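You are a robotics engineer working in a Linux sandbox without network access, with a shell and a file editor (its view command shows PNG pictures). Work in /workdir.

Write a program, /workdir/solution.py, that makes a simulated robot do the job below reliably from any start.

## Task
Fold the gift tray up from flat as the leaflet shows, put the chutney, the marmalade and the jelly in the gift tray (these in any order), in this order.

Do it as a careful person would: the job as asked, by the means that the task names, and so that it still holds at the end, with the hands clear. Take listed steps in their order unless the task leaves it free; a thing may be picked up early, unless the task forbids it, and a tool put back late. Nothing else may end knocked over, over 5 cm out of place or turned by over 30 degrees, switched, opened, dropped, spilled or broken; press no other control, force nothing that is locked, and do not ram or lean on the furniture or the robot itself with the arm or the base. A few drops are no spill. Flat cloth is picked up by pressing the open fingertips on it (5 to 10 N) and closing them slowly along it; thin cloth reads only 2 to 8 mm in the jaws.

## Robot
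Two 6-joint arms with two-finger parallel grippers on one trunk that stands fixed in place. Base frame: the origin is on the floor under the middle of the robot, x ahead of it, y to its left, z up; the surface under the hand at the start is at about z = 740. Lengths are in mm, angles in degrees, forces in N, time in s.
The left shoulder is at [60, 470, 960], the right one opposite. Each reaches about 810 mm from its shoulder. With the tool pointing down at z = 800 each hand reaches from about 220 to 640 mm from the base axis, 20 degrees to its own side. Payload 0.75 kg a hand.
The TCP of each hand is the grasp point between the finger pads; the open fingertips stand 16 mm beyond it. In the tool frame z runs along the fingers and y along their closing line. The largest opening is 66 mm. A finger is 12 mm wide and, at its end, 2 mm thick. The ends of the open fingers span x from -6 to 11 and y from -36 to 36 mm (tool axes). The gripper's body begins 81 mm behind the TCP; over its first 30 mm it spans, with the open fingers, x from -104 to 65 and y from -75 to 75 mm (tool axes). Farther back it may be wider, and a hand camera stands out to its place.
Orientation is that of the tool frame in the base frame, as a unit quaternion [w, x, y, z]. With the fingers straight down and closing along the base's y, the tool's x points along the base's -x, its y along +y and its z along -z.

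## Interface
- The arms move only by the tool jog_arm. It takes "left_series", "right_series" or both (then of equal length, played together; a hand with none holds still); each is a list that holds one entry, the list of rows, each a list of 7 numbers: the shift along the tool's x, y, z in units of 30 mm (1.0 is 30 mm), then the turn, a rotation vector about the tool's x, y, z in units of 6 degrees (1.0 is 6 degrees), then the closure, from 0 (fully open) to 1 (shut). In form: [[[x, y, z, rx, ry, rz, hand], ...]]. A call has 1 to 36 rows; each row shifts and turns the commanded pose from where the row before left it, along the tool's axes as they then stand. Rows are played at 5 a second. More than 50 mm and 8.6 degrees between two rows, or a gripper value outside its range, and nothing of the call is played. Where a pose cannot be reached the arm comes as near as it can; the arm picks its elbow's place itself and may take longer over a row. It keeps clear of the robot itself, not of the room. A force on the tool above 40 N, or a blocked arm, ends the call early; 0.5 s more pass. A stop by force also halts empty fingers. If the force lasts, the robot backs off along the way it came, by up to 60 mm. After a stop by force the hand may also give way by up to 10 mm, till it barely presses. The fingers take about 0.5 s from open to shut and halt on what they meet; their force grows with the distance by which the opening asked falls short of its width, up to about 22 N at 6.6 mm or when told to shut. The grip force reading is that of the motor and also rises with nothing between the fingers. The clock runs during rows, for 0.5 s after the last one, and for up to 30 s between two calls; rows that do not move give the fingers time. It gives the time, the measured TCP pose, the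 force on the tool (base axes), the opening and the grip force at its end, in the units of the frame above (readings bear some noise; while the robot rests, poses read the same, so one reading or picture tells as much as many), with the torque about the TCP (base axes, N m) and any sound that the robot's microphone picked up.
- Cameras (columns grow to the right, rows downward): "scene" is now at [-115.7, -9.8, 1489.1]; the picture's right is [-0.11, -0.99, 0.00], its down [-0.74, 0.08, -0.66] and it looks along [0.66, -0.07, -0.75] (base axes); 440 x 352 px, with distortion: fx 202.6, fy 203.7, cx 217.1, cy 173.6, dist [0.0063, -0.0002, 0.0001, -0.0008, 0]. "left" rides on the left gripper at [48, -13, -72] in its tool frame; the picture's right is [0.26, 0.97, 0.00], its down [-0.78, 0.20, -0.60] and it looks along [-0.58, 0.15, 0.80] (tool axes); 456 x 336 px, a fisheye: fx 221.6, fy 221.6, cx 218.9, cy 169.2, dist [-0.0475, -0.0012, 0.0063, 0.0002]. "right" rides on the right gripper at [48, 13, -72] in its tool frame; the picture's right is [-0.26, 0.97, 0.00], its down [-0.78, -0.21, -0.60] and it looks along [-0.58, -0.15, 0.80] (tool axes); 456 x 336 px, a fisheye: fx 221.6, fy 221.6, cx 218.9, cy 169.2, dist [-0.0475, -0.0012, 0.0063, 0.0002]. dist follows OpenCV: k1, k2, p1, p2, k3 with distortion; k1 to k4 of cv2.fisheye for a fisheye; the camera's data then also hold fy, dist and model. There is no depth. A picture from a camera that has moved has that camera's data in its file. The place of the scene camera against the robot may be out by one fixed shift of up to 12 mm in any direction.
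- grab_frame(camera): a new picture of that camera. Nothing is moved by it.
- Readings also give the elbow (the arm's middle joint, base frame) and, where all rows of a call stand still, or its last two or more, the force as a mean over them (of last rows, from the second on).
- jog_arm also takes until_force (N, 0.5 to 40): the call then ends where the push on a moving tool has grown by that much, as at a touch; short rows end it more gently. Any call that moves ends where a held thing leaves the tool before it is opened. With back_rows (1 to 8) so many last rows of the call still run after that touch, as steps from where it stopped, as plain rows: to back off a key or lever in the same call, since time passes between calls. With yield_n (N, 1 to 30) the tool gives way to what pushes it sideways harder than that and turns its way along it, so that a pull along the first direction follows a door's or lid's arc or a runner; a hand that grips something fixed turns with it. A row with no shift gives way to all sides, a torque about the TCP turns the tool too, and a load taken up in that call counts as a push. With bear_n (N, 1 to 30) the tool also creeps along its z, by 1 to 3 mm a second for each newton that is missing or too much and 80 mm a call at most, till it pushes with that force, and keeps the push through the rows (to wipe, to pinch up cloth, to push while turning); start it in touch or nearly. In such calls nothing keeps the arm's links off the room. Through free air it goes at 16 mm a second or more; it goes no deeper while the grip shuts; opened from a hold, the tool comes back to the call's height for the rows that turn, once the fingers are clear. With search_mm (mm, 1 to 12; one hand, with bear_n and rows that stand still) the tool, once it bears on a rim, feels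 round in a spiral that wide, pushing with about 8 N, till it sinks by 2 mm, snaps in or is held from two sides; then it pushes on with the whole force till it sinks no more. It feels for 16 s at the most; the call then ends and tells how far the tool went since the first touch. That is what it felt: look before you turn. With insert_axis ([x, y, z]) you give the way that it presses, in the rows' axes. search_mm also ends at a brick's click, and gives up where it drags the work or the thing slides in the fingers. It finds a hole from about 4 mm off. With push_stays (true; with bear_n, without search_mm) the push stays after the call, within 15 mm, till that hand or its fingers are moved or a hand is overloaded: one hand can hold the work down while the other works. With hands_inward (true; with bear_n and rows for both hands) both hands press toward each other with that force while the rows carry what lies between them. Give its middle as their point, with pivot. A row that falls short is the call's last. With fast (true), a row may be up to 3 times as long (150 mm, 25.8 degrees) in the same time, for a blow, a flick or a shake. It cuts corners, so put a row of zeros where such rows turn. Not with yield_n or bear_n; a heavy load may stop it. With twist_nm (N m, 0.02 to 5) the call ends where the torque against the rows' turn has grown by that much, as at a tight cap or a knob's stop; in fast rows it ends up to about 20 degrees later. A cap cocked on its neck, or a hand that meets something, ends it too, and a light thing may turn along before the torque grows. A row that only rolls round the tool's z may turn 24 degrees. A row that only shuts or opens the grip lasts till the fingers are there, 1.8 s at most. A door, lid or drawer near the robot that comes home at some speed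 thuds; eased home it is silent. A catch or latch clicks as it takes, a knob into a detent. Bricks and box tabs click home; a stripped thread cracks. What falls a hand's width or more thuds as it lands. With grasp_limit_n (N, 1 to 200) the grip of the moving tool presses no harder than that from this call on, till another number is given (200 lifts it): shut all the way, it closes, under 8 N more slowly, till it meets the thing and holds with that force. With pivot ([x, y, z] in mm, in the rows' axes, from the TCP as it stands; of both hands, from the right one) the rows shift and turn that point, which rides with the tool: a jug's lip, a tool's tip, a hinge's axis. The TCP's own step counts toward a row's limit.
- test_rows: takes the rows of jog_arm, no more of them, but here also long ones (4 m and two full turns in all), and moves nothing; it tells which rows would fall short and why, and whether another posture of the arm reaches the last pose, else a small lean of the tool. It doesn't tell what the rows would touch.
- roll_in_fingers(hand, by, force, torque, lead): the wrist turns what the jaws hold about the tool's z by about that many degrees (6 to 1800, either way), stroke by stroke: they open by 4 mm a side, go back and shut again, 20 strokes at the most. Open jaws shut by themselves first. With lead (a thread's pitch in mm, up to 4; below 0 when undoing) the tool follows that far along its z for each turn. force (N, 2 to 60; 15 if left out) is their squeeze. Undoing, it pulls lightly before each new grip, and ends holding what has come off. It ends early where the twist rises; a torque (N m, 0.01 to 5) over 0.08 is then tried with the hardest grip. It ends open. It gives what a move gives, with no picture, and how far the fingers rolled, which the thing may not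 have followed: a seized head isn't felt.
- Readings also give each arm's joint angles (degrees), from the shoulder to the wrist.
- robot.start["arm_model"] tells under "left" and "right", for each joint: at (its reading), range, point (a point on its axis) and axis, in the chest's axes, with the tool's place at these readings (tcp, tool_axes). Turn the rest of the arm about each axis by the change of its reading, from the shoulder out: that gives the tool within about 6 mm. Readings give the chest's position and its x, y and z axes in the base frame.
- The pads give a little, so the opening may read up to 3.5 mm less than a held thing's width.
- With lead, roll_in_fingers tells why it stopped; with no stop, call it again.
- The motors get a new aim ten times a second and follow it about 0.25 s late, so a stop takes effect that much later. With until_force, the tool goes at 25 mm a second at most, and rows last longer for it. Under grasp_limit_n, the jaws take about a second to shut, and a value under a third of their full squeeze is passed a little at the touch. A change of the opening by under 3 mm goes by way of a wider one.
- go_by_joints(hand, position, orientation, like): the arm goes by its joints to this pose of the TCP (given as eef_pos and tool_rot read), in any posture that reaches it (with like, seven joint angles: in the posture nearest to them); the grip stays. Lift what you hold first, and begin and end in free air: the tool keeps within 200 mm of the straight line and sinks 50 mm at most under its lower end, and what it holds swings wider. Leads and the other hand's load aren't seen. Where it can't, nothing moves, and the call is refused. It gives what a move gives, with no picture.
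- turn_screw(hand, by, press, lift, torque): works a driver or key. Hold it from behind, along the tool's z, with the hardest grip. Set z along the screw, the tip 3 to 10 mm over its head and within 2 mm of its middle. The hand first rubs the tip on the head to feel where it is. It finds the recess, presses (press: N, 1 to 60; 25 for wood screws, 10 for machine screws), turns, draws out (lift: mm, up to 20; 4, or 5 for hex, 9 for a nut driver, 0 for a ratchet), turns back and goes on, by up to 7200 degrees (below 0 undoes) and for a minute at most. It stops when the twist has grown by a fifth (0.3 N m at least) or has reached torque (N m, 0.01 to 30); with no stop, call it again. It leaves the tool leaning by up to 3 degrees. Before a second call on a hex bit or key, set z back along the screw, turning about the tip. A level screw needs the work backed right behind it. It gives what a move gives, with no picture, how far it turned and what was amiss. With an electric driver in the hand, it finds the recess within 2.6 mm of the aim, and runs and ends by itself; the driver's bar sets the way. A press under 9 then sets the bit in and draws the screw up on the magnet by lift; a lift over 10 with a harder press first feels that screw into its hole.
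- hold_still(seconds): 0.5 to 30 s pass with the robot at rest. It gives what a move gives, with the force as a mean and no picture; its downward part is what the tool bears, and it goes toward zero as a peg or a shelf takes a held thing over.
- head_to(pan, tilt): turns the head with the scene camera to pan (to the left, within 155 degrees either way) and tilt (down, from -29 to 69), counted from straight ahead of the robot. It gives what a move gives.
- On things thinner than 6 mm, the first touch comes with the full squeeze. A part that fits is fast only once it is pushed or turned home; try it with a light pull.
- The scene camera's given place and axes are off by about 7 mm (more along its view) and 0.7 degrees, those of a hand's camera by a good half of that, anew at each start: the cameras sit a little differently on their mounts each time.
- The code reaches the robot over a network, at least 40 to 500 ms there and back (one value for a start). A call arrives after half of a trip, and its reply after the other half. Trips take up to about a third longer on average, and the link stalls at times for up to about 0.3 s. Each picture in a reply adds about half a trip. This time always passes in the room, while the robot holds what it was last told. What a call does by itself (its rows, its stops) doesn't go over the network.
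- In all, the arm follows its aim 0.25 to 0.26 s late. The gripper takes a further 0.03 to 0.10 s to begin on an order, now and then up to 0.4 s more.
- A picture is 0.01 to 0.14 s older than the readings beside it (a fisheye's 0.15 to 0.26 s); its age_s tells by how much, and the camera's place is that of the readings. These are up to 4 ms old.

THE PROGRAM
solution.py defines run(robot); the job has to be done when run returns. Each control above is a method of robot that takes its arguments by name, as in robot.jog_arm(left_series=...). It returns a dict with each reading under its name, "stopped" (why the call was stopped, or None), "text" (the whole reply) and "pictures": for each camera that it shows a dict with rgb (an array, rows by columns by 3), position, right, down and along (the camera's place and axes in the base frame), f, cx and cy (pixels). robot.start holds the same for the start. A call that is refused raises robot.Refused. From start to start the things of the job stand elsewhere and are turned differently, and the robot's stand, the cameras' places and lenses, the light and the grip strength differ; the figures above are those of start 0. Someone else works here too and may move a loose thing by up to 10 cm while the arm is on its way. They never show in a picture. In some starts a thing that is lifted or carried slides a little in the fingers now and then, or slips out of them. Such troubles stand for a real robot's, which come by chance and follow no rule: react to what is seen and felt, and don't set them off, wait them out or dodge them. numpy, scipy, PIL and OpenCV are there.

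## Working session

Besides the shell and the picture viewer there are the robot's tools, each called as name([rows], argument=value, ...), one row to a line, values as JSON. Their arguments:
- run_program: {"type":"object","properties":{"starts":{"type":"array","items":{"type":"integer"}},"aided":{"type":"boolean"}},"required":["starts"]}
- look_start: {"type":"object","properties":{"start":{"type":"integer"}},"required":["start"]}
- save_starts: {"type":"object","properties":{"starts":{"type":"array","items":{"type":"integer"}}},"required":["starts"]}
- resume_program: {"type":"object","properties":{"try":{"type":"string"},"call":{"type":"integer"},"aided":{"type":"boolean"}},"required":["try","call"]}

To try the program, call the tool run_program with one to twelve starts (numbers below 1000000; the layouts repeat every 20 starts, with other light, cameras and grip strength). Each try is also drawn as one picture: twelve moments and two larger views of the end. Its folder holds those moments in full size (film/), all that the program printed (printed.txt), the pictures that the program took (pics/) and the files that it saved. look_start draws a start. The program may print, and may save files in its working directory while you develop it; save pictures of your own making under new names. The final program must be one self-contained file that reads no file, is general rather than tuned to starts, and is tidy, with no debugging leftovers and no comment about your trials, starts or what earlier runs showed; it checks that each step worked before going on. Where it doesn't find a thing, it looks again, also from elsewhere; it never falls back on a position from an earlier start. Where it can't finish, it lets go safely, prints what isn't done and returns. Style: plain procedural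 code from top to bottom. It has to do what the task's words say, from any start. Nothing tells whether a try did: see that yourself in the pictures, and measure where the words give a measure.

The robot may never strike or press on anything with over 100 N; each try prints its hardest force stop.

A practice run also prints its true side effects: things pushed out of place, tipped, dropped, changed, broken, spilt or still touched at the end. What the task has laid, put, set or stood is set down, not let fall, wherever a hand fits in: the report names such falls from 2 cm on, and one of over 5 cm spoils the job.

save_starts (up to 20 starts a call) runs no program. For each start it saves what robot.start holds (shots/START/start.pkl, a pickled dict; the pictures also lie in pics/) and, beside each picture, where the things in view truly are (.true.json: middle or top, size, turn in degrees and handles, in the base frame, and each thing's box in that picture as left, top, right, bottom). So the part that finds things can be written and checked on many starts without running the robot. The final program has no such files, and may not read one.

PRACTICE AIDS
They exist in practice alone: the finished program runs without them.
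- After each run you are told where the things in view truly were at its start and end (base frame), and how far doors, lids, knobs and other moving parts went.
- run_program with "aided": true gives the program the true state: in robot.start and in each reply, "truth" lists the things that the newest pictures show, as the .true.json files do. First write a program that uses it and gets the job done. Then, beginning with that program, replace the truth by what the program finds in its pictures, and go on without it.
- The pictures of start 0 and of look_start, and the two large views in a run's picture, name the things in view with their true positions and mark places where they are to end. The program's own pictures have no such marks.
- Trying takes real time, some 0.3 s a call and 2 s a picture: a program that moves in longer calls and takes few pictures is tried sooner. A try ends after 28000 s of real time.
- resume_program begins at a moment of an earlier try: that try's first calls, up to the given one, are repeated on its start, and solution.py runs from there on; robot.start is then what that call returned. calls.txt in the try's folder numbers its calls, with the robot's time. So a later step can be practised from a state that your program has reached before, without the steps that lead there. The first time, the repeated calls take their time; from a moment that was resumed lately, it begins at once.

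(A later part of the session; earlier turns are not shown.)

```bash
cd /workdir; ls; ls src runs | head -80; cat mk.sh; wc -l src/*.py
```

```text
col.py
ends.py
fing.py
fing2.py
geo.py
lib.py
mk.sh
mont.py
old
ortho.py
pics
rect.py
runs
shots
solution.py
src
start0
sysid.py
sysid2.py
t1.py
t2.py
top.py
top2.py
v
runs:
002_start12
003_start0
004_start0
004_start16
004_start8
005_start18
006_start18
007_start18
008_start18
009_start18
010_start7
011_start7
012_start27
012_start47
012_start7
013_start27
013_start7
014_start7
015_start7
016_start27
016_start7
017_start7
018_start7
019_start7
020_start7
021_start7
022_start7
023_start7
024_start7
025_start7
026_start7
027_start7
028_start7
029_start7

src:
a_kin.py
b_move.py
c_cam.py
d_model.py
e1.py
e2.py
e3.py
e4.py
e5.py
e6.py
e7.py
e8.py
e9.py
e_look.py
x_dev.py
x_look.py
cat src/a_kin.py src/b_move.py src/c_cam.py src/d_model.py src/e_look.py src/x_dev.py src/x_look.py src/$1.py > solution.py
   83 src/a_kin.py
  156 src/b_move.py
   43 src/c_cam.py
  169 src/d_model.py
   46 src/e1.py
   29 src/e2.py
   28 src/e3.py
   65 src/e4.py
   51 src/e5.py
   57 src/e6.py
   80 src/e7.py
  146 src/e8.py
  172 src/e9.py
  185 src/e_look.py
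   56 src/x_dev.py
   92 src/x_look.py
 1458 total
```

```bash
cd /workdir; cat src/a_kin.py src/b_move.py src/c_cam.py
```

```text
import re

import cv2
import numpy as np
from scipy.spatial.transform import Rotation

SIGNS = (-1, 1)
HANDS = ("left", "right")
SIDE = {"left": 1, "right": -1}
OTHER = {"left": "right", "right": "left"}
TIP = np.array([4.3, 0.0, 16.0])
UP = np.array([0.0, 0.0, 1.0])
DOWN = np.diag([-1.0, 1.0, -1.0])
UPPER_ARM = np.array([59.55, 0.0, 300.0])
FOREARM = 300.0
WRIST_TO_TIP = TIP + [0, 0, 199.75]


def vec(*values):
    return np.array(values, float)


def unit(v):
    return np.asarray(v, float) / max(np.linalg.norm(v), 1e-9)


def rot(axis, degrees):
    """Rotation about the x, y or z axis."""
    c, s = np.cos(np.radians(degrees)), np.sin(np.radians(degrees))
    if axis == "x":
        return np.array([[1, 0, 0], [0, c, -s], [0, s, c]])
    if axis == "y":
        return np.array([[c, 0, s], [0, 1, 0], [-s, 0, c]])
    return np.array([[c, -s, 0], [s, c, 0], [0, 0, 1]])


def from_rotvec(v):
    return cv2.Rodrigues(np.asarray(v, float))[0]


def to_rotvec(R):
    return Rotation.from_matrix(R).as_rotvec()


def shoulder(hand):
    return vec(60, 470 * SIDE[hand], 960)


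def forward(hand, q):
    """Fingertip place, tool axes, joint points and joint axes at these joint angles."""
    R0 = rot("z", q[0])
    R2 = R0 @ rot("y", q[1] + q[2] - 90)
    R3 = R2 @ rot("x", q[3])
    R = R3 @ rot("y", q[4]) @ rot("x", q[5]) @ rot("y", 90)
    base = shoulder(hand)
    elbow = base + R0 @ rot("y", q[1]) @ UPPER_ARM
    wrist = elbow + FOREARM * R2[:, 0]
    points = np.array([base, base, elbow, wrist, wrist, wrist])
    axes = np.array([UP, R0[:, 1], R0[:, 1], R2[:, 0], R3[:, 1], R[:, 2]])
    return wrist + R @ WRIST_TO_TIP, R, points, axes


def inverse(hand, tip, R):
    """Joint angles (elbow up) that bring the fingertips to this pose."""
    w = tip - R @ WRIST_TO_TIP - shoulder(hand)
    upper = np.linalg.norm(UPPER_ARM)
    d = min(np.linalg.norm(w), upper + FOREARM - 0.5)
    kink = np.degrees(np.arctan2(UPPER_ARM[0], UPPER_ARM[2]))
    rise = np.degrees(np.arctan2(w[2], np.hypot(w[0], w[1])))
    a = np.degrees(np.arccos((upper ** 2 + d ** 2 - FOREARM ** 2) / (2 * upper * d)))
    b = np.degrees(np.arccos((FOREARM ** 2 + d ** 2 - upper ** 2) / (2 * FOREARM * d)))
    q0 = np.degrees(np.arctan2(w[1], w[0]))
    q1 = 90 - kink - rise - a
    q2 = 90 + b - rise - q1
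    M = (rot("z", q0) @ rot("y", q1 + q2 - 90)).T @ R @ rot("y", -90)
    wrist = [np.arctan2(M[1, 0], -M[2, 0]), np.arccos(np.clip(M[0, 0], -1, 1)), np.arctan2(M[0, 1], M[0, 2])]
    return np.r_[q0, q1, q2, np.degrees(wrist)]


def joint_torques(hand, q, force):
    """Joint torques (N m) of a force at the fingertips."""
    tip, _, points, axes = forward(hand, q)
    return np.cross(axes, tip - points) @ force / 1000


STIFFNESS = vec(0.75, 4.6, 3.9, 1.36, 0.65, 0.18)
FRICTION = {"left": vec(0.31, 0.68, 0.56, 0.2, 0.2, 0.36), "right": vec(0.27, 0.84, 0.58, 0.2, 0.2, 0.34)}
SAG = vec(0, 0.15, 0.2, 0.7, 0.5, 0)

world = {}
arms = {}


class Trouble(Exception):
    """A step of the job did not work."""


def note(reply):
    world["reply"] = reply
    return reply


def reading(hand):
    """Fingertip pose as the motors read it."""
    w, x, y, z = world["reply"][hand + "_tool_rot"]
    R = Rotation.from_quat([x, y, z, w]).as_matrix()
    return np.array(world["reply"][hand + "_eef_pos"], float) + R @ TIP, R


def sag(hand, q):
    _, R, points, axes = forward(hand, q)
    links = [(0.8, 0.3 * points[1] + 0.7 * points[2], 1), (0.75, (points[2] + points[3]) / 2, 2),
             (0.85, points[3] + 90 * R[:, 2] - 12 * R[:, 0], 5)]
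    return SAG * sum(mass * 0.00981 * np.cross(axes, at - points)[:, 2] * (np.arange(6) <= last)
                     for mass, at, last in links)


def take_stock(hand):
    """Make the hand's present pose its goal, and tell the robot so."""
    tip, R = reading(hand)
    q = inverse(hand, tip, R)
    tip, R = forward(hand, q + sag(hand, q))[:2]
    arms[hand].update(command=(tip, R), goal=true_pose(hand), q=q, way=np.zeros(6), push=np.zeros(3))
    command(hand, (tip, R))


def start_arms():
    for hand in HANDS:
        arms[hand] = {"bias": np.zeros(6), "gap": 66.0, "shift": np.zeros(3), "twist": np.eye(3)}
        take_stock(hand)


def true_pose(hand):
    tip, R = reading(hand)
    return tip + arms[hand]["shift"], arms[hand]["twist"] @ R


def aim_for(hand, tip, R, gap, push):
    """Joint aims and opening that bring the soft arm to a pose, against its friction and sag, pushing with a force."""
    arm = arms[hand]
    q = inverse(hand, tip - arm["shift"], arm["twist"].T @ R)
    flex = 0.3 * joint_torques(hand, q, push - arm["push"]) / STIFFNESS
    arm["way"] = np.clip(arm["way"] + (q - arm["q"] + flex) / 0.05, -1, 1)
    arm.update(q=q, goal=(tip, R), gap=gap, push=push)
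    return np.r_[q + sag(hand, q) + FRICTION[hand] * arm["way"] + arm["bias"] + joint_torques(hand, q, push) / STIFFNESS, gap]


def row_between(hand, pose, aim):
    (old_tip, old_R), (tip, R) = pose, forward(hand, aim)[:2]
    shift = old_R.T @ (tip - R @ TIP - old_tip + old_R @ TIP)
    return np.r_[shift / 30, np.degrees(to_rotvec(old_R.T @ R)) / 6, np.clip(1 - aim[6] / 66, 0, 1)]


def to(tip=None, R=None, gap=None, push=None, step=30.0, rows=1):
    """One leg of a path; what is left out stays as it is."""
    return {"tip": tip, "R": R, "gap": gap, "push": push, "step": step, "rows": rows}


def waypoints(hand, legs):
    tip, R = arms[hand]["goal"]
    gap, push = arms[hand]["gap"], arms[hand]["push"]
    points = []
    for leg in legs:
        tip1, R1, gap1, push1 = [old if leg[key] is None else leg[key]
                                 for key, old in (("tip", tip), ("R", R), ("gap", gap), ("push", push))]
        turn = to_rotvec(R.T @ R1)
        n = int(np.ceil(max(leg["rows"], np.linalg.norm(tip1 - tip) / leg["step"], np.degrees(np.linalg.norm(turn)) / 5.5)))
        for t in np.arange(1, n + 1) / n:
            points.append((tip + t * (tip1 - tip), R @ from_rotvec(t * turn), gap + t * (gap1 - gap), push + t * (push1 - push)))
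        tip, R, gap, push = tip1, R1, gap1, push1
    return points


def command(hand, pose):
    """Tell the robot the hand's commanded pose outright."""
    tip, R = pose
    x, y, z, w = Rotation.from_matrix(R).as_quat()
    note(world["robot"].go_by_joints(hand=hand, position=(tip - R @ TIP).tolist(), orientation=[w, x, y, z]))


def move_both(paths, **options):
    """Play a path for each hand named; gives the reason if the robot stopped early."""
    points = {hand: waypoints(hand, legs) for hand, legs in paths.items()}
    rows, poses = {hand: [] for hand in paths}, {hand: [] for hand in paths}
    for i in range(max(len(p) for p in points.values())):
        aims = {hand: aim_for(hand, *p[min(i, len(p) - 1)]) for hand, p in points.items()}
        steps = [row_between(hand, arms[hand]["command"], aim) for hand, aim in aims.items()]
        parts = 1 + int(max(max(np.linalg.norm(step[:3]) / 1.5, np.linalg.norm(step[3:6]) / 1.25) for step in steps))
        for hand, aim in aims.items():
            before = np.r_[inverse(hand, *arms[hand]["command"]), aim[6]]
            for between in np.linspace(before, aim, parts + 1)[1:]:
                rows[hand].append(row_between(hand, arms[hand]["command"], between).tolist())
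                arms[hand]["command"] = forward(hand, between)[:2]
                poses[hand].append(arms[hand]["command"])
    done = 0
    while done < max(len(r) for r in rows.values()):
        reply = note(world["robot"].jog_arm(**{hand + "_series": [r[done:done + 36]] for hand, r in rows.items()}, **options))
        if "out of reach" in reply["text"]:
            raise Trouble([line for line in reply["text"].split("\n") if "out of reach" in line][0])
        if not reply["stopped"]:
            done += 36
        elif "left the tool" in reply["stopped"]:
            done += int(re.search(r"stopped in row (\d+)", reply["text"])[1])
            for hand in paths:
                command(hand, poses[hand][done - 1])
        else:
            for hand in paths:
                tip, R = reading(hand)
                arms[hand].update(command=(tip, R), goal=true_pose(hand), q=inverse(hand, tip, R), push=np.zeros(3))
            return reply["stopped"]


def jaws(hand, gap, **options):
    arms[hand]["gap"] = gap
    return note(world["robot"].jog_arm(**{hand + "_series": [[[0, 0, 0, 0, 0, 0, 1 - gap / 66]]]}, **options))


def move(hand, *legs, **options):
    return move_both({hand: legs}, **options)


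def settle(hand, within=1.0, tries=3):
    """Trim the command till the readings show the fingertips at their goal."""
    arm = arms[hand]
    for _ in range(tries):
        if np.linalg.norm(true_pose(hand)[0] - arm["goal"][0]) < within:
            return
        q = inverse(hand, *reading(hand))
        lag = inverse(hand, *arm["command"]) - q - sag(hand, q) - FRICTION[hand] * arm["way"]
        arm["bias"] = np.clip(arm["bias"] + 0.7 * (lag - arm["bias"]), -0.7, 0.7)
        arm["q"] = q
        move(hand, to(rows=2))


def rest_at(hand, tip):
    """Take the place where a contact has halted the fingertips as their goal."""
    arm = arms[hand]
    arm["goal"] = (tip, arm["goal"][1])
    arm["q"] = inverse(hand, tip - arm["shift"], arm["twist"].T @ arm["goal"][1])


def camera_of(picture):
    axes = np.array([picture["right"], picture["down"], picture["along"]], float).T
    return np.array(picture["position"], float), Rotation.from_matrix(axes).as_matrix()


def to_pixels(picture, points):
    """Pixels of points given in the camera's axes."""
    k = picture["dist"]
    x, y, z = np.moveaxis(points, -1, 0)
    if picture["model"] == "fisheye":
        r = np.maximum(np.hypot(x, y), 1e-9)
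        t = np.minimum(np.arctan2(r, z), 1.9)
        scale = t * (1 + k[0] * t ** 2 + k[1] * t ** 4 + k[2] * t ** 6 + k[3] * t ** 8) / r
        u, v = x * scale, y * scale
    else:
        x, y = x / np.maximum(z, 1), y / np.maximum(z, 1)
        r2 = np.minimum(x * x + y * y, 6)
        scale = 1 + k[0] * r2 + k[1] * r2 ** 2 + k[4] * r2 ** 3
        u = x * scale + 2 * k[2] * x * y + k[3] * (r2 + 2 * x * x)
        v = y * scale + 2 * k[3] * x * y + k[2] * (r2 + 2 * y * y)
    return np.stack([picture["f"] * u + picture["cx"], picture["fy"] * v + picture["cy"]], -1)


def project(picture, camera, points):
    return to_pixels(picture, (np.asarray(points, float) - camera[0]) @ camera[1])


def rays(picture, pixels):
    """Unit rays of pixels, in the camera's axes."""
    K = np.array([[picture["f"], 0, picture["cx"]], [0, picture["fy"], picture["cy"]], [0, 0, 1]], float)
    undistort = cv2.fisheye.undistortPoints if picture["model"] == "fisheye" else cv2.undistortPoints
    flat = undistort(np.array(pixels, float).reshape(-1, 1, 2), K, np.array(picture["dist"], float)).reshape(-1, 2)
    d = np.c_[flat, np.ones(len(flat))]
    return d / np.linalg.norm(d, axis=1, keepdims=True)


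def sample(image, pixels):
    pixels = np.asarray(pixels, np.float32)
    flat = pixels if pixels.ndim == 3 else pixels[None]
    values = cv2.remap(image, flat[..., 0], flat[..., 1], cv2.INTER_LINEAR)
    return values if pixels.ndim == 3 else values[0]
```

```bash
cd /workdir; cat src/d_model.py src/e_look.py
```

```text
# The tray's axes: x across it, away from the robot; y along it, to the left; z up from the table.
HALF_WIDTH, HALF_LENGTH, EAR_CREASE = 59.0, 120.8, 117.3
WALL, RIM, INNER, CARD = 45.0, 6.8, 43.0, 3.0
CREASES = ([("wall", sx) for sx in SIGNS] + [("ear", sx, sy) for sx in SIGNS for sy in SIGNS]
           + [(name, sy) for sy in SIGNS for name in ("outer", "rim", "inner")])
SHAPES = {"floor": [(-59, -120.8), (59, -120.8), (59, 120.8), (-59, 120.8)],
          "wall": [(0, -117.3), (45, -117.3), (45, 117.3), (0, 117.3)],
          "ear": [(0, 3), (48, 3), (51.5, 6.5), (51.5, 26), (29, 41.5), (0, 43.5)],
          "outer": [(0, -60.5), (45, -60.5), (45, 60.5), (0, 60.5)],
          "rim": [(0, -56.7), (6.8, -56.7), (6.8, 56.7), (0, 56.7)],
          "inner": [(0, -56.7), (43, -53.5), (43, -42.5), (45.7, -40.5), (45.7, -21.5), (43, -19.5),
                    (43, 19.5), (45.7, 21.5), (45.7, 40.5), (43, 42.5), (43, 53.5), (0, 56.7)]}
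# The angles that a crease is looked for at; an end's three creases go together.
STATES = {"wall": [[a] for a in (0, 8, 16, 26, 38, 50, 62, 72, 81)],
          "ear": [[a] for a in (-35, -22, -10, 0, 20, 45, 88)],
          "outer": [[0, 0, 0], [10, 0, 0], [20, 0, 0], [35, 0, 0], [50, 0, 0], [50, 35, 0], [50, 45, 25], [50, 48, 60], [90, 90, 90]]}


def panels(angles):
    """Origin, outward axis and axis along the crease of the floor and of each crease's panel."""
    found = {("floor",): (vec(0, 0, CARD / 2), vec(1, 0, 0), vec(0, 1, 0))}
    a = dict(zip(CREASES, np.radians(angles)))
    for sx in SIGNS:
        c, s = np.cos(a["wall", sx]), np.sin(a["wall", sx])
        origin, rise, inward = vec(sx * HALF_WIDTH, 0, CARD / 2), vec(sx * c, 0, s), vec(-sx * s, 0, c)
        found["wall", sx] = origin, rise, vec(0, 1, 0)
        for sy in SIGNS:
            out = vec(0, sy, 0) * np.cos(a["ear", sx, sy]) + inward * np.sin(a["ear", sx, sy])
            found["ear", sx, sy] = origin + vec(0, sy * EAR_CREASE, 0), out, rise
    for sy in SIGNS:
        origin, turned = vec(0, sy * HALF_LENGTH, CARD / 2), 0.0
        for name, length in (("outer", WALL), ("rim", RIM), ("inner", INNER)):
            turned += a[name, sy]
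            out = vec(0, sy * np.cos(turned), np.sin(turned))
            found[name, sy] = origin, out, vec(1, 0, 0)
            origin = origin + length * out
    return np.array([found[key] for key in [("floor",)] + CREASES])


def edge_marks(spacing, start):
    """Points along the panels' edges: panel number, place on the panel, outward normal, whether the edge is a crease."""
    marks = []
    for number, key in enumerate([("floor",)] + CREASES):
        shape = np.array(SHAPES[key[0]], float)
        for a, b in zip(shape, np.roll(shape, -1, 0)):
            n, d = max(1, int(np.linalg.norm(b - a) / spacing)), unit(b - a)
            crease = {"floor": True, "wall": d[1] < 0.5, "ear": d[1] < -0.99, "inner": d[1] < -0.99}.get(key[0], d[0] == 0)
            marks += [(number, *(a + (b - a) * (i + start) / n), d[1], -d[0], crease) for i in range(n)]
    return np.array(marks)


MARKS, RINGS = edge_marks(4.5, 0.5), edge_marks(16, 0)


def mark_points(marks, angles):
    frames = panels(angles)[marks[:, 0].astype(int)]
    return frames[:, 0] + marks[:, 1:2] * frames[:, 1] + marks[:, 2:3] * frames[:, 2], frames


def silhouette(picture, camera, angles):
    mask = np.zeros(picture["rgb"].shape[:2], np.uint8)
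    pixels = np.round(project(picture, camera, mark_points(RINGS, angles)[0]) * 8).astype(np.int32)
    for number in range(len(CREASES) + 1):
        cv2.fillPoly(mask, [pixels[RINGS[:, 0] == number]], 1, shift=3)
    return mask


def ramp(values, low, high):
    return np.clip((values - low) / (high - low), 0, 1)


def add_colours(picture):
    """Per pixel: brightness, redness and blueness against the wood, and how much it looks like card."""
    r, g, b = cv2.split(cv2.GaussianBlur(picture["rgb"].astype(np.float32), (0, 0), 0.8) + 3)
    light, red, blue = r / np.percentile(r, 88), np.log(r / g), np.log(b / g)
    wood = (light > 0.6) & (blue < -0.17) & (g < 250)
    wood_red, wood_blue = (np.median(red[wood]), np.median(blue[wood])) if wood.sum() > 2000 else (0.2, -0.27)
    pink = np.minimum(ramp(blue - wood_blue, 0, 0.25), np.maximum(ramp(b, 222, 250), ramp(g, 256, 250)))
    pink *= np.maximum(ramp(red, 0.09, 0.17), ramp(r, 240, 252))
    picture.update(light=light, red=red - wood_red, blue=blue - wood_blue, pink=pink.astype(np.float32),
                   card=(2 * ramp(pink, 0.35, 0.75) - 1) * (cv2.erode(light, np.ones((3, 3))) > 0.4))
    return picture


def agreement(picture, camera, angles):
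    """Pixels of card that the model covers, less the other pixels that it covers."""
    return float(picture["card"][silhouette(picture, camera, angles) > 0].sum())


def search_place(picture, camera, angles, steps):
    """Slide and spin the camera over the model till they agree best."""
    best = agreement(picture, camera, angles)
    for step in steps:
        for _ in range(6):
            pivot = vec(*np.clip(camera[0][:2], -60, 60), 0)
            tries = [(camera[0] + step * vec(x, y, 0), camera[1]) for x in (-1, 0, 1) for y in (-1, 0, 1) if x or y]
            tries += [(pivot + R @ (camera[0] - pivot), R @ camera[1]) for R in (rot("z", s * step / 2.5) for s in SIGNS)]
            scores = [agreement(picture, other, angles) for other in tries]
            if max(scores) <= best:
                break
            best, camera = max(scores), tries[np.argmax(scores)]
    return camera


def search_creases(picture, camera, angles, creases):
    """Change a crease's state where another one agrees clearly better."""
    margin = 0.002 * abs(agreement(picture, camera, angles))
    for key in creases:
        first = CREASES.index(key)
        tries = [np.r_[angles[:first], state, angles[first + len(state):]] for state in STATES[key[0]]]
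        scores = [agreement(picture, camera, other) for other in tries]
        if max(scores) > agreement(picture, camera, angles) + margin:
            angles = tries[np.argmax(scores)]
    return angles


def outline_matches(picture, camera, angles, reach):
    """Where the card's outline is seen near where the model puts it."""
    points, frames = mark_points(MARKS, angles)
    pixels = project(picture, camera, points)
    along = project(picture, camera, points + 0.5 * (MARKS[:, 3:4] * frames[:, 2] - MARKS[:, 4:5] * frames[:, 1])) - pixels
    normals = along[:, ::-1] * [1, -1] / np.maximum(np.linalg.norm(along, axis=1, keepdims=True), 1e-6)
    outward = project(picture, camera, points + 0.5 * (MARKS[:, 3:4] * frames[:, 1] + MARKS[:, 4:5] * frames[:, 2])) - pixels
    normals *= np.where(np.sum(normals * outward, 1) < 0, -1, 1)[:, None]
    across = np.cross(frames[:, 1], frames[:, 2])
    lifted = project(picture, camera, points + CARD / 2 * across) - pixels
    # A cut edge isn't pink, so there the outline is that of the face turned to the camera.
    face = np.sign(np.where(MARKS[:, 5], np.sum(lifted * normals, 1), np.sum(across * (camera[0] - points), 1)))
    pixels = pixels + face[:, None] * lifted
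    mask = silhouette(picture, camera, angles).astype(np.float32)
    free = np.all([sample(mask, pixels + beyond) < 0.2 for beyond in (2.5 * normals, 5 * normals, 2.5 * normals + 8 * outward)], 0)
    steps = np.arange(-reach - 4, reach + 5)
    lines = pixels[:, None] + steps[None, :, None] * normals[:, None]
    lit = cv2.erode(sample(picture["light"], lines), np.ones((1, 9), np.uint8)) > 0.4
    drop = cv2.filter2D(sample(picture["pink"], lines), -1, vec(0.2, 0.4, 0.4, 0, -0.4, -0.4, -0.2)[None])
    score = np.where(lit & (np.abs(steps) <= reach), drop * (1 - 0.3 * np.abs(steps) / reach), 0)
    best = np.clip(np.argmax(score, 1), 1, len(steps) - 2)
    before, peak, after = [drop[np.arange(len(best)), best + i] for i in (-1, 0, 1)]
    offset = steps[best] + np.clip(0.5 * (after - before) / np.maximum(2 * peak - before - after, 1e-3), -1, 1)
    seen = free & (score.max(1) > 0.25)
    return {"marks": MARKS[seen], "face": face[seen], "normals": normals[seen], "visible": np.sum(seen | free & lit[:, reach + 4]),
            "pixels": (pixels + offset[:, None] * normals)[seen]}


def outline_errors(picture, camera, angles, found):
    points, frames = mark_points(found["marks"], angles)
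    points = points + CARD / 2 * found["face"][:, None] * np.cross(frames[:, 1], frames[:, 2])
    return np.sum((project(picture, camera, points) - found["pixels"]) * found["normals"], 1)


def fit_outline(picture, camera, angles, doubt, reaches):
    """Camera pose (tray axes) and crease angles that lay the model on the picture; doubt: how far each may be off."""
    def unpack(x):
        x = x * doubt
        return (camera[0] + x[:3], from_rotvec(np.radians(x[3:6])) @ camera[1]), angles + x[6:]

    x = np.zeros(len(doubt))
    for reach in reaches:
        found = outline_matches(picture, *unpack(x), reach)
        for _ in range(3):
            error = outline_errors(picture, *unpack(x), found)
            J = np.array([(outline_errors(picture, *unpack(x + 0.01 * e), found) - error) / 0.01 if d else 0 * error
                          for e, d in zip(np.eye(len(x)), doubt)]).T
            weight = 1 / (1 + (error / (0.3 * reach)) ** 2) / (0.3 * reach) ** 2
            x = x - np.linalg.solve(J.T @ (J * weight[:, None]) + np.eye(len(x)), J.T @ (weight * error) + x)
    good = np.sum(np.abs(outline_errors(picture, *unpack(x), found)) < 1.5)
    return {"camera": unpack(x)[0], "angles": unpack(x)[1], "good": good, "share": good / max(found["visible"], 1)}


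TABLE = 740.0
JAR_RADIUS, JAR_HEIGHT = 23.5, 62.0
JARS = ("chutney", "marmalade", "jelly")
FINGER_EDGE = np.array([[-16.7, 33, -60.2], [-5, 33, 0], [4.9, 32.7, 0], [13.7, 52, -43.2]])


def at(x, y, z):
    """A point given in the tray's axes."""
    return world["origin"] + world["axes"] @ vec(x, y, z)


def facing(spin, lean_x=0.0, lean_y=0.0):
    """Tool axes: spun about the vertical, the body leaning toward the tray's x and y."""
    return world["axes"] @ rot("y", lean_x) @ rot("x", -lean_y) @ rot("z", spin) @ DOWN


def in_tray(point):
    return (point - world["origin"]) @ world["axes"]


def angle(*key):
    return world["angles"][CREASES.index(key)]


def expect(key, *angles):
    first = CREASES.index(key)
    world["angles"][first:first + len(angles)] = angles


def yaw_of(R):
    return np.degrees(np.arctan2(R[1, 0] - R[0, 1], R[0, 0] + R[1, 1]))


def grab(camera):
    return add_colours(world["robot"].grab_frame(camera=camera)["pictures"][camera])


def calibrate_camera(hand, picture):
    """The camera's pose on the gripper, from where the open fingers show in its picture."""
    tip, R = reading(hand)
    place, axes = camera_of(picture)
    camera = (R.T @ (place - tip), R.T @ axes)
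    points, ways = [], []
    for sy in SIGNS:
        edge = FINGER_EDGE * [1, sy, 1]
        for a, b, n in zip(edge, edge[1:], (20, 8, 20)):
            points += [a + (b - a) * (i + 1) / (n + 1) for i in range(n)]
            ways += [sy * unit(b - a)] * n
    points = np.array(points)
    along = project(picture, camera, points + ways) - project(picture, camera, points)
    normals = along[:, ::-1] * [1, -1] / np.linalg.norm(along, axis=1, keepdims=True)
    best = np.zeros(3)
    for step, blur in ((2, 3), (0.6, 1.5), (0.15, 0.8)):
        light = cv2.GaussianBlur(np.clip(picture["light"], 0.25, 0.7), (0, 0), blur)
        shifts = best + step * np.mgrid[-6:7, -6:7, -6:7].reshape(3, -1).T
        pixels = project(picture, camera, points - shifts[:, None])
        contrast = sample(light, pixels + (blur + 0.7) * normals) - sample(light, pixels - (blur + 0.7) * normals)
        best = shifts[np.argmax(contrast.mean(1))]
    arms[hand]["camera"] = (camera[0] + best, camera[1])


def hand_camera(hand):
    tip, R = true_pose(hand)
    return tip + R @ arms[hand]["camera"][0], R @ arms[hand]["camera"][1]


def hide_jars(picture, camera, feet):
    """Leave the jars out of what the picture tells about the card."""
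    ring = [(JAR_RADIUS + 6) * rot("z", a)[0] + z * UP for a in range(0, 360, 20) for z in (0, JAR_HEIGHT + 4)]
    for foot in feet:
        seen = (foot + ring - camera[0]) @ camera[1]
        if seen[:, 2].min() > 0:
            hull = cv2.convexHull(to_pixels(picture, seen).astype(np.int32))
            for layer in ("light", "card"):
                cv2.fillConvexPoly(picture[layer], hull, 0)


def look(hand, creases=(), close=False):
    """Find the tray with a hand's camera: its place, its creases' angles, and the hand's true height and lean."""
    arm, picture = arms[hand], grab(hand)
    place, axes = hand_camera(hand)
    hide_jars(picture, (place, axes), world["jars"].values())
    camera, angles = (in_tray(place), world["axes"].T @ axes), world["angles"]
    loose = np.array([12 if key in creases else 0 if abs(a) < 3 else 1.5 if key[0] == "wall" else 5 for key, a in zip(CREASES, angles)])
    if close:
        fit = fit_outline(picture, camera, angles, np.r_[4, 4, 2, 0.5, 0.5, 0.5, 0.3 * loose], (12, 8, 5, 3, 3))
    else:
        for _ in range(3):
            fit = max((fit_outline(picture, guess, angles, np.r_[10, 10, 6, 3, 3, 3, loose], (20, 12, 8, 5, 3, 3))
                       for guess in (camera, search_place(picture, camera, angles, (16, 8, 4)))), key=lambda fit: fit["good"] * fit["share"])
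            angles = search_creases(picture, fit["camera"], fit["angles"], creases)
            if angles is fit["angles"]:
                break
    if fit["good"] < 30 or fit["share"] < 0.6:
        raise Trouble(f"the {hand} camera doesn't make out the tray")
    R = fit["camera"][1] @ arm["camera"][1].T
    tip = fit["camera"][0] - R @ arm["camera"][0]
    read_tip, read_R = reading(hand)
    axes = rot("z", yaw_of(read_R @ R.T))
    shift, twist = (TABLE + tip[2] - read_tip[2]) * UP, axes @ R @ read_R.T
    world.update(origin=read_tip + shift - axes @ tip, axes=axes, angles=fit["angles"])
    correct(hand, shift - arm["overhang"] * UP, twist)
    return fit


def from_above(picture, camera, image, xs, ys, z):
    """A layer of the picture, laid on a level plane: rows by x, columns by y."""
    grid = np.stack(np.meshgrid(xs, ys, [z], indexing="ij"), -1)[:, :, 0]
    return sample(image, project(picture, camera, grid))


def find_tray(picture):
    """The tray's origin and axes in a picture of the scene camera, or None."""
    place, axes = camera_of(picture)
    xs, ys = np.arange(200, 760, 4.0), np.arange(-560, 560, 4.0)
    card = cv2.morphologyEx((from_above(picture, (place, axes), picture["card"], xs, ys, TABLE) > 0).astype(np.uint8), cv2.MORPH_OPEN, np.ones((5, 5)))
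    count, labels, stats, _ = cv2.connectedComponentsWithStats(card)
    if count < 2:
        return None
    i, j = np.nonzero(labels == 1 + np.argmax(stats[1:, cv2.CC_STAT_AREA]))
    along = np.linalg.eigh(np.cov(i, j))[1][:, 1]
    guesses = [(vec(xs[i].mean(), ys[j].mean(), TABLE), rot("z", np.degrees(np.arctan2(along[1], along[0])) % 180 - 90))]
    guesses += [(world["origin"], world["axes"])] if "origin" in world else []
    camera = max((search_place(picture, ((place - origin) @ R, R.T @ axes), world["angles"], (16, 8, 4)) for origin, R in guesses),
                 key=lambda camera: agreement(picture, camera, world["angles"]))
    camera = fit_outline(picture, camera, world["angles"], np.r_[40, 40, 6, 0.5, 0.5, 4, np.zeros(len(CREASES))], (5, 3, 3))["camera"]
    if agreement(picture, camera, world["angles"]) < 0.4 * max(silhouette(picture, camera, world["angles"]).sum(), 1000):
        return None
    sights = (vec([0, 100, 0], [0, -100, 0]) - camera[0]) @ camera[1] @ axes.T
    left, right = place + sights * (TABLE - place[2]) / sights[:, 2:]
    return (left + right) / 2, rot("z", np.degrees(np.arctan2(right[0] - left[0], left[1] - right[1])))


def find_table_edge(picture):
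    """How far ahead the table begins: the first dark line on the way from the tray to the robot."""
    xs = np.arange(world["origin"][0], 190, -2.0)
    light = from_above(picture, camera_of(picture), picture["light"], xs, np.arange(-280, 280, 8.0), TABLE) + 0.02
    fall = np.median(light[6:] / light[:-6], axis=1)
    first = np.argmax(np.r_[fall[:-1] < 0.85, True])
    return xs[first + np.argmin(fall[first:first + 6]) + 3]


def lid_colour(picture, name):
    red, blue = picture["red"], picture["blue"]
    likeness = {"chutney": ramp(red, 0.3, 0.6) * ramp(blue, 0.0, 0.15) * ramp(blue - 0.4 * red, 0.45, 0.3),
                "marmalade": ramp(red, 0.08, 0.3) * ramp(blue, 0.2, 0.1) * ramp(red + 0.6 * blue, 0.62, 0.47),
                "jelly": ramp(blue, 0.36, 0.56) * ramp(blue - red, 0.05, 0.2) * ramp(red, -0.1, 0.0)}[name]
    return (likeness * ramp(picture["light"], 0.2, 0.3)).astype(np.float32)


def find_lid(picture, camera, name, xs, ys):
    """Where on a grid a disc of the lid's colour stands out most, and how well."""
    colour = from_above(picture, camera, lid_colour(picture, name), xs, ys, TABLE + JAR_HEIGHT)
    n = int(42 / (xs[1] - xs[0]))
    distance = np.hypot(*np.mgrid[-n:n + 1, -n:n + 1]) * (xs[1] - xs[0])
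    disc, ring = distance < JAR_RADIUS, (distance > JAR_RADIUS + 6) & (distance < 42)
    score = cv2.filter2D(colour, -1, disc / disc.sum() - ring / ring.sum())
    i, j = np.unravel_index(np.argmax(score), score.shape)
    return vec(xs[i], ys[j], TABLE), score[i, j]


def fit_lid(picture, camera, foot):
    """Lay the lid's rim on the picture's colour edges; gives the jar's foot and the share of the rim that is seen."""
    image = np.log(cv2.GaussianBlur(picture["rgb"].astype(np.float32), (0, 0), 0.9) + 20)
    ways = np.array([rot("z", a)[0] for a in range(0, 360, 8)])
    weight = np.where(ways @ (camera[0] - foot) < JAR_RADIUS, 1, 0.3)
    for step, blur in ((2.0, 2.0), (0.6, 1.2)):
        feet = foot + step * np.mgrid[-6:7, -6:7, -3:4].reshape(3, -1).T
        inside, outside = [sample(image, project(picture, camera, feet[:, None] + JAR_HEIGHT * UP + (JAR_RADIUS + s * blur) * ways)) for s in SIGNS]
        contrast = np.linalg.norm(inside - outside, axis=2)
        best = np.argmax(np.sqrt(np.minimum(contrast, 0.8)) @ weight)
        foot = feet[best]
    return foot, (contrast[best] > 0.1) @ weight / weight.sum()


def look_at_jar(hand, name):
    picture, camera, near = grab(hand), hand_camera(hand), world["jars"][name]
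    foot, score = find_lid(picture, camera, name, near[0] + np.arange(-120, 121, 2.0), near[1] + np.arange(-120, 121, 2.0))
    foot, share = fit_lid(picture, camera, foot)
    if score < 0.15 or share < 0.5:
        raise Trouble(f"the {hand} camera doesn't see the {name}")
    world["jars"][name] = vec(foot[0], foot[1], TABLE)
    return np.linalg.norm(world["jars"][name] - near)
```

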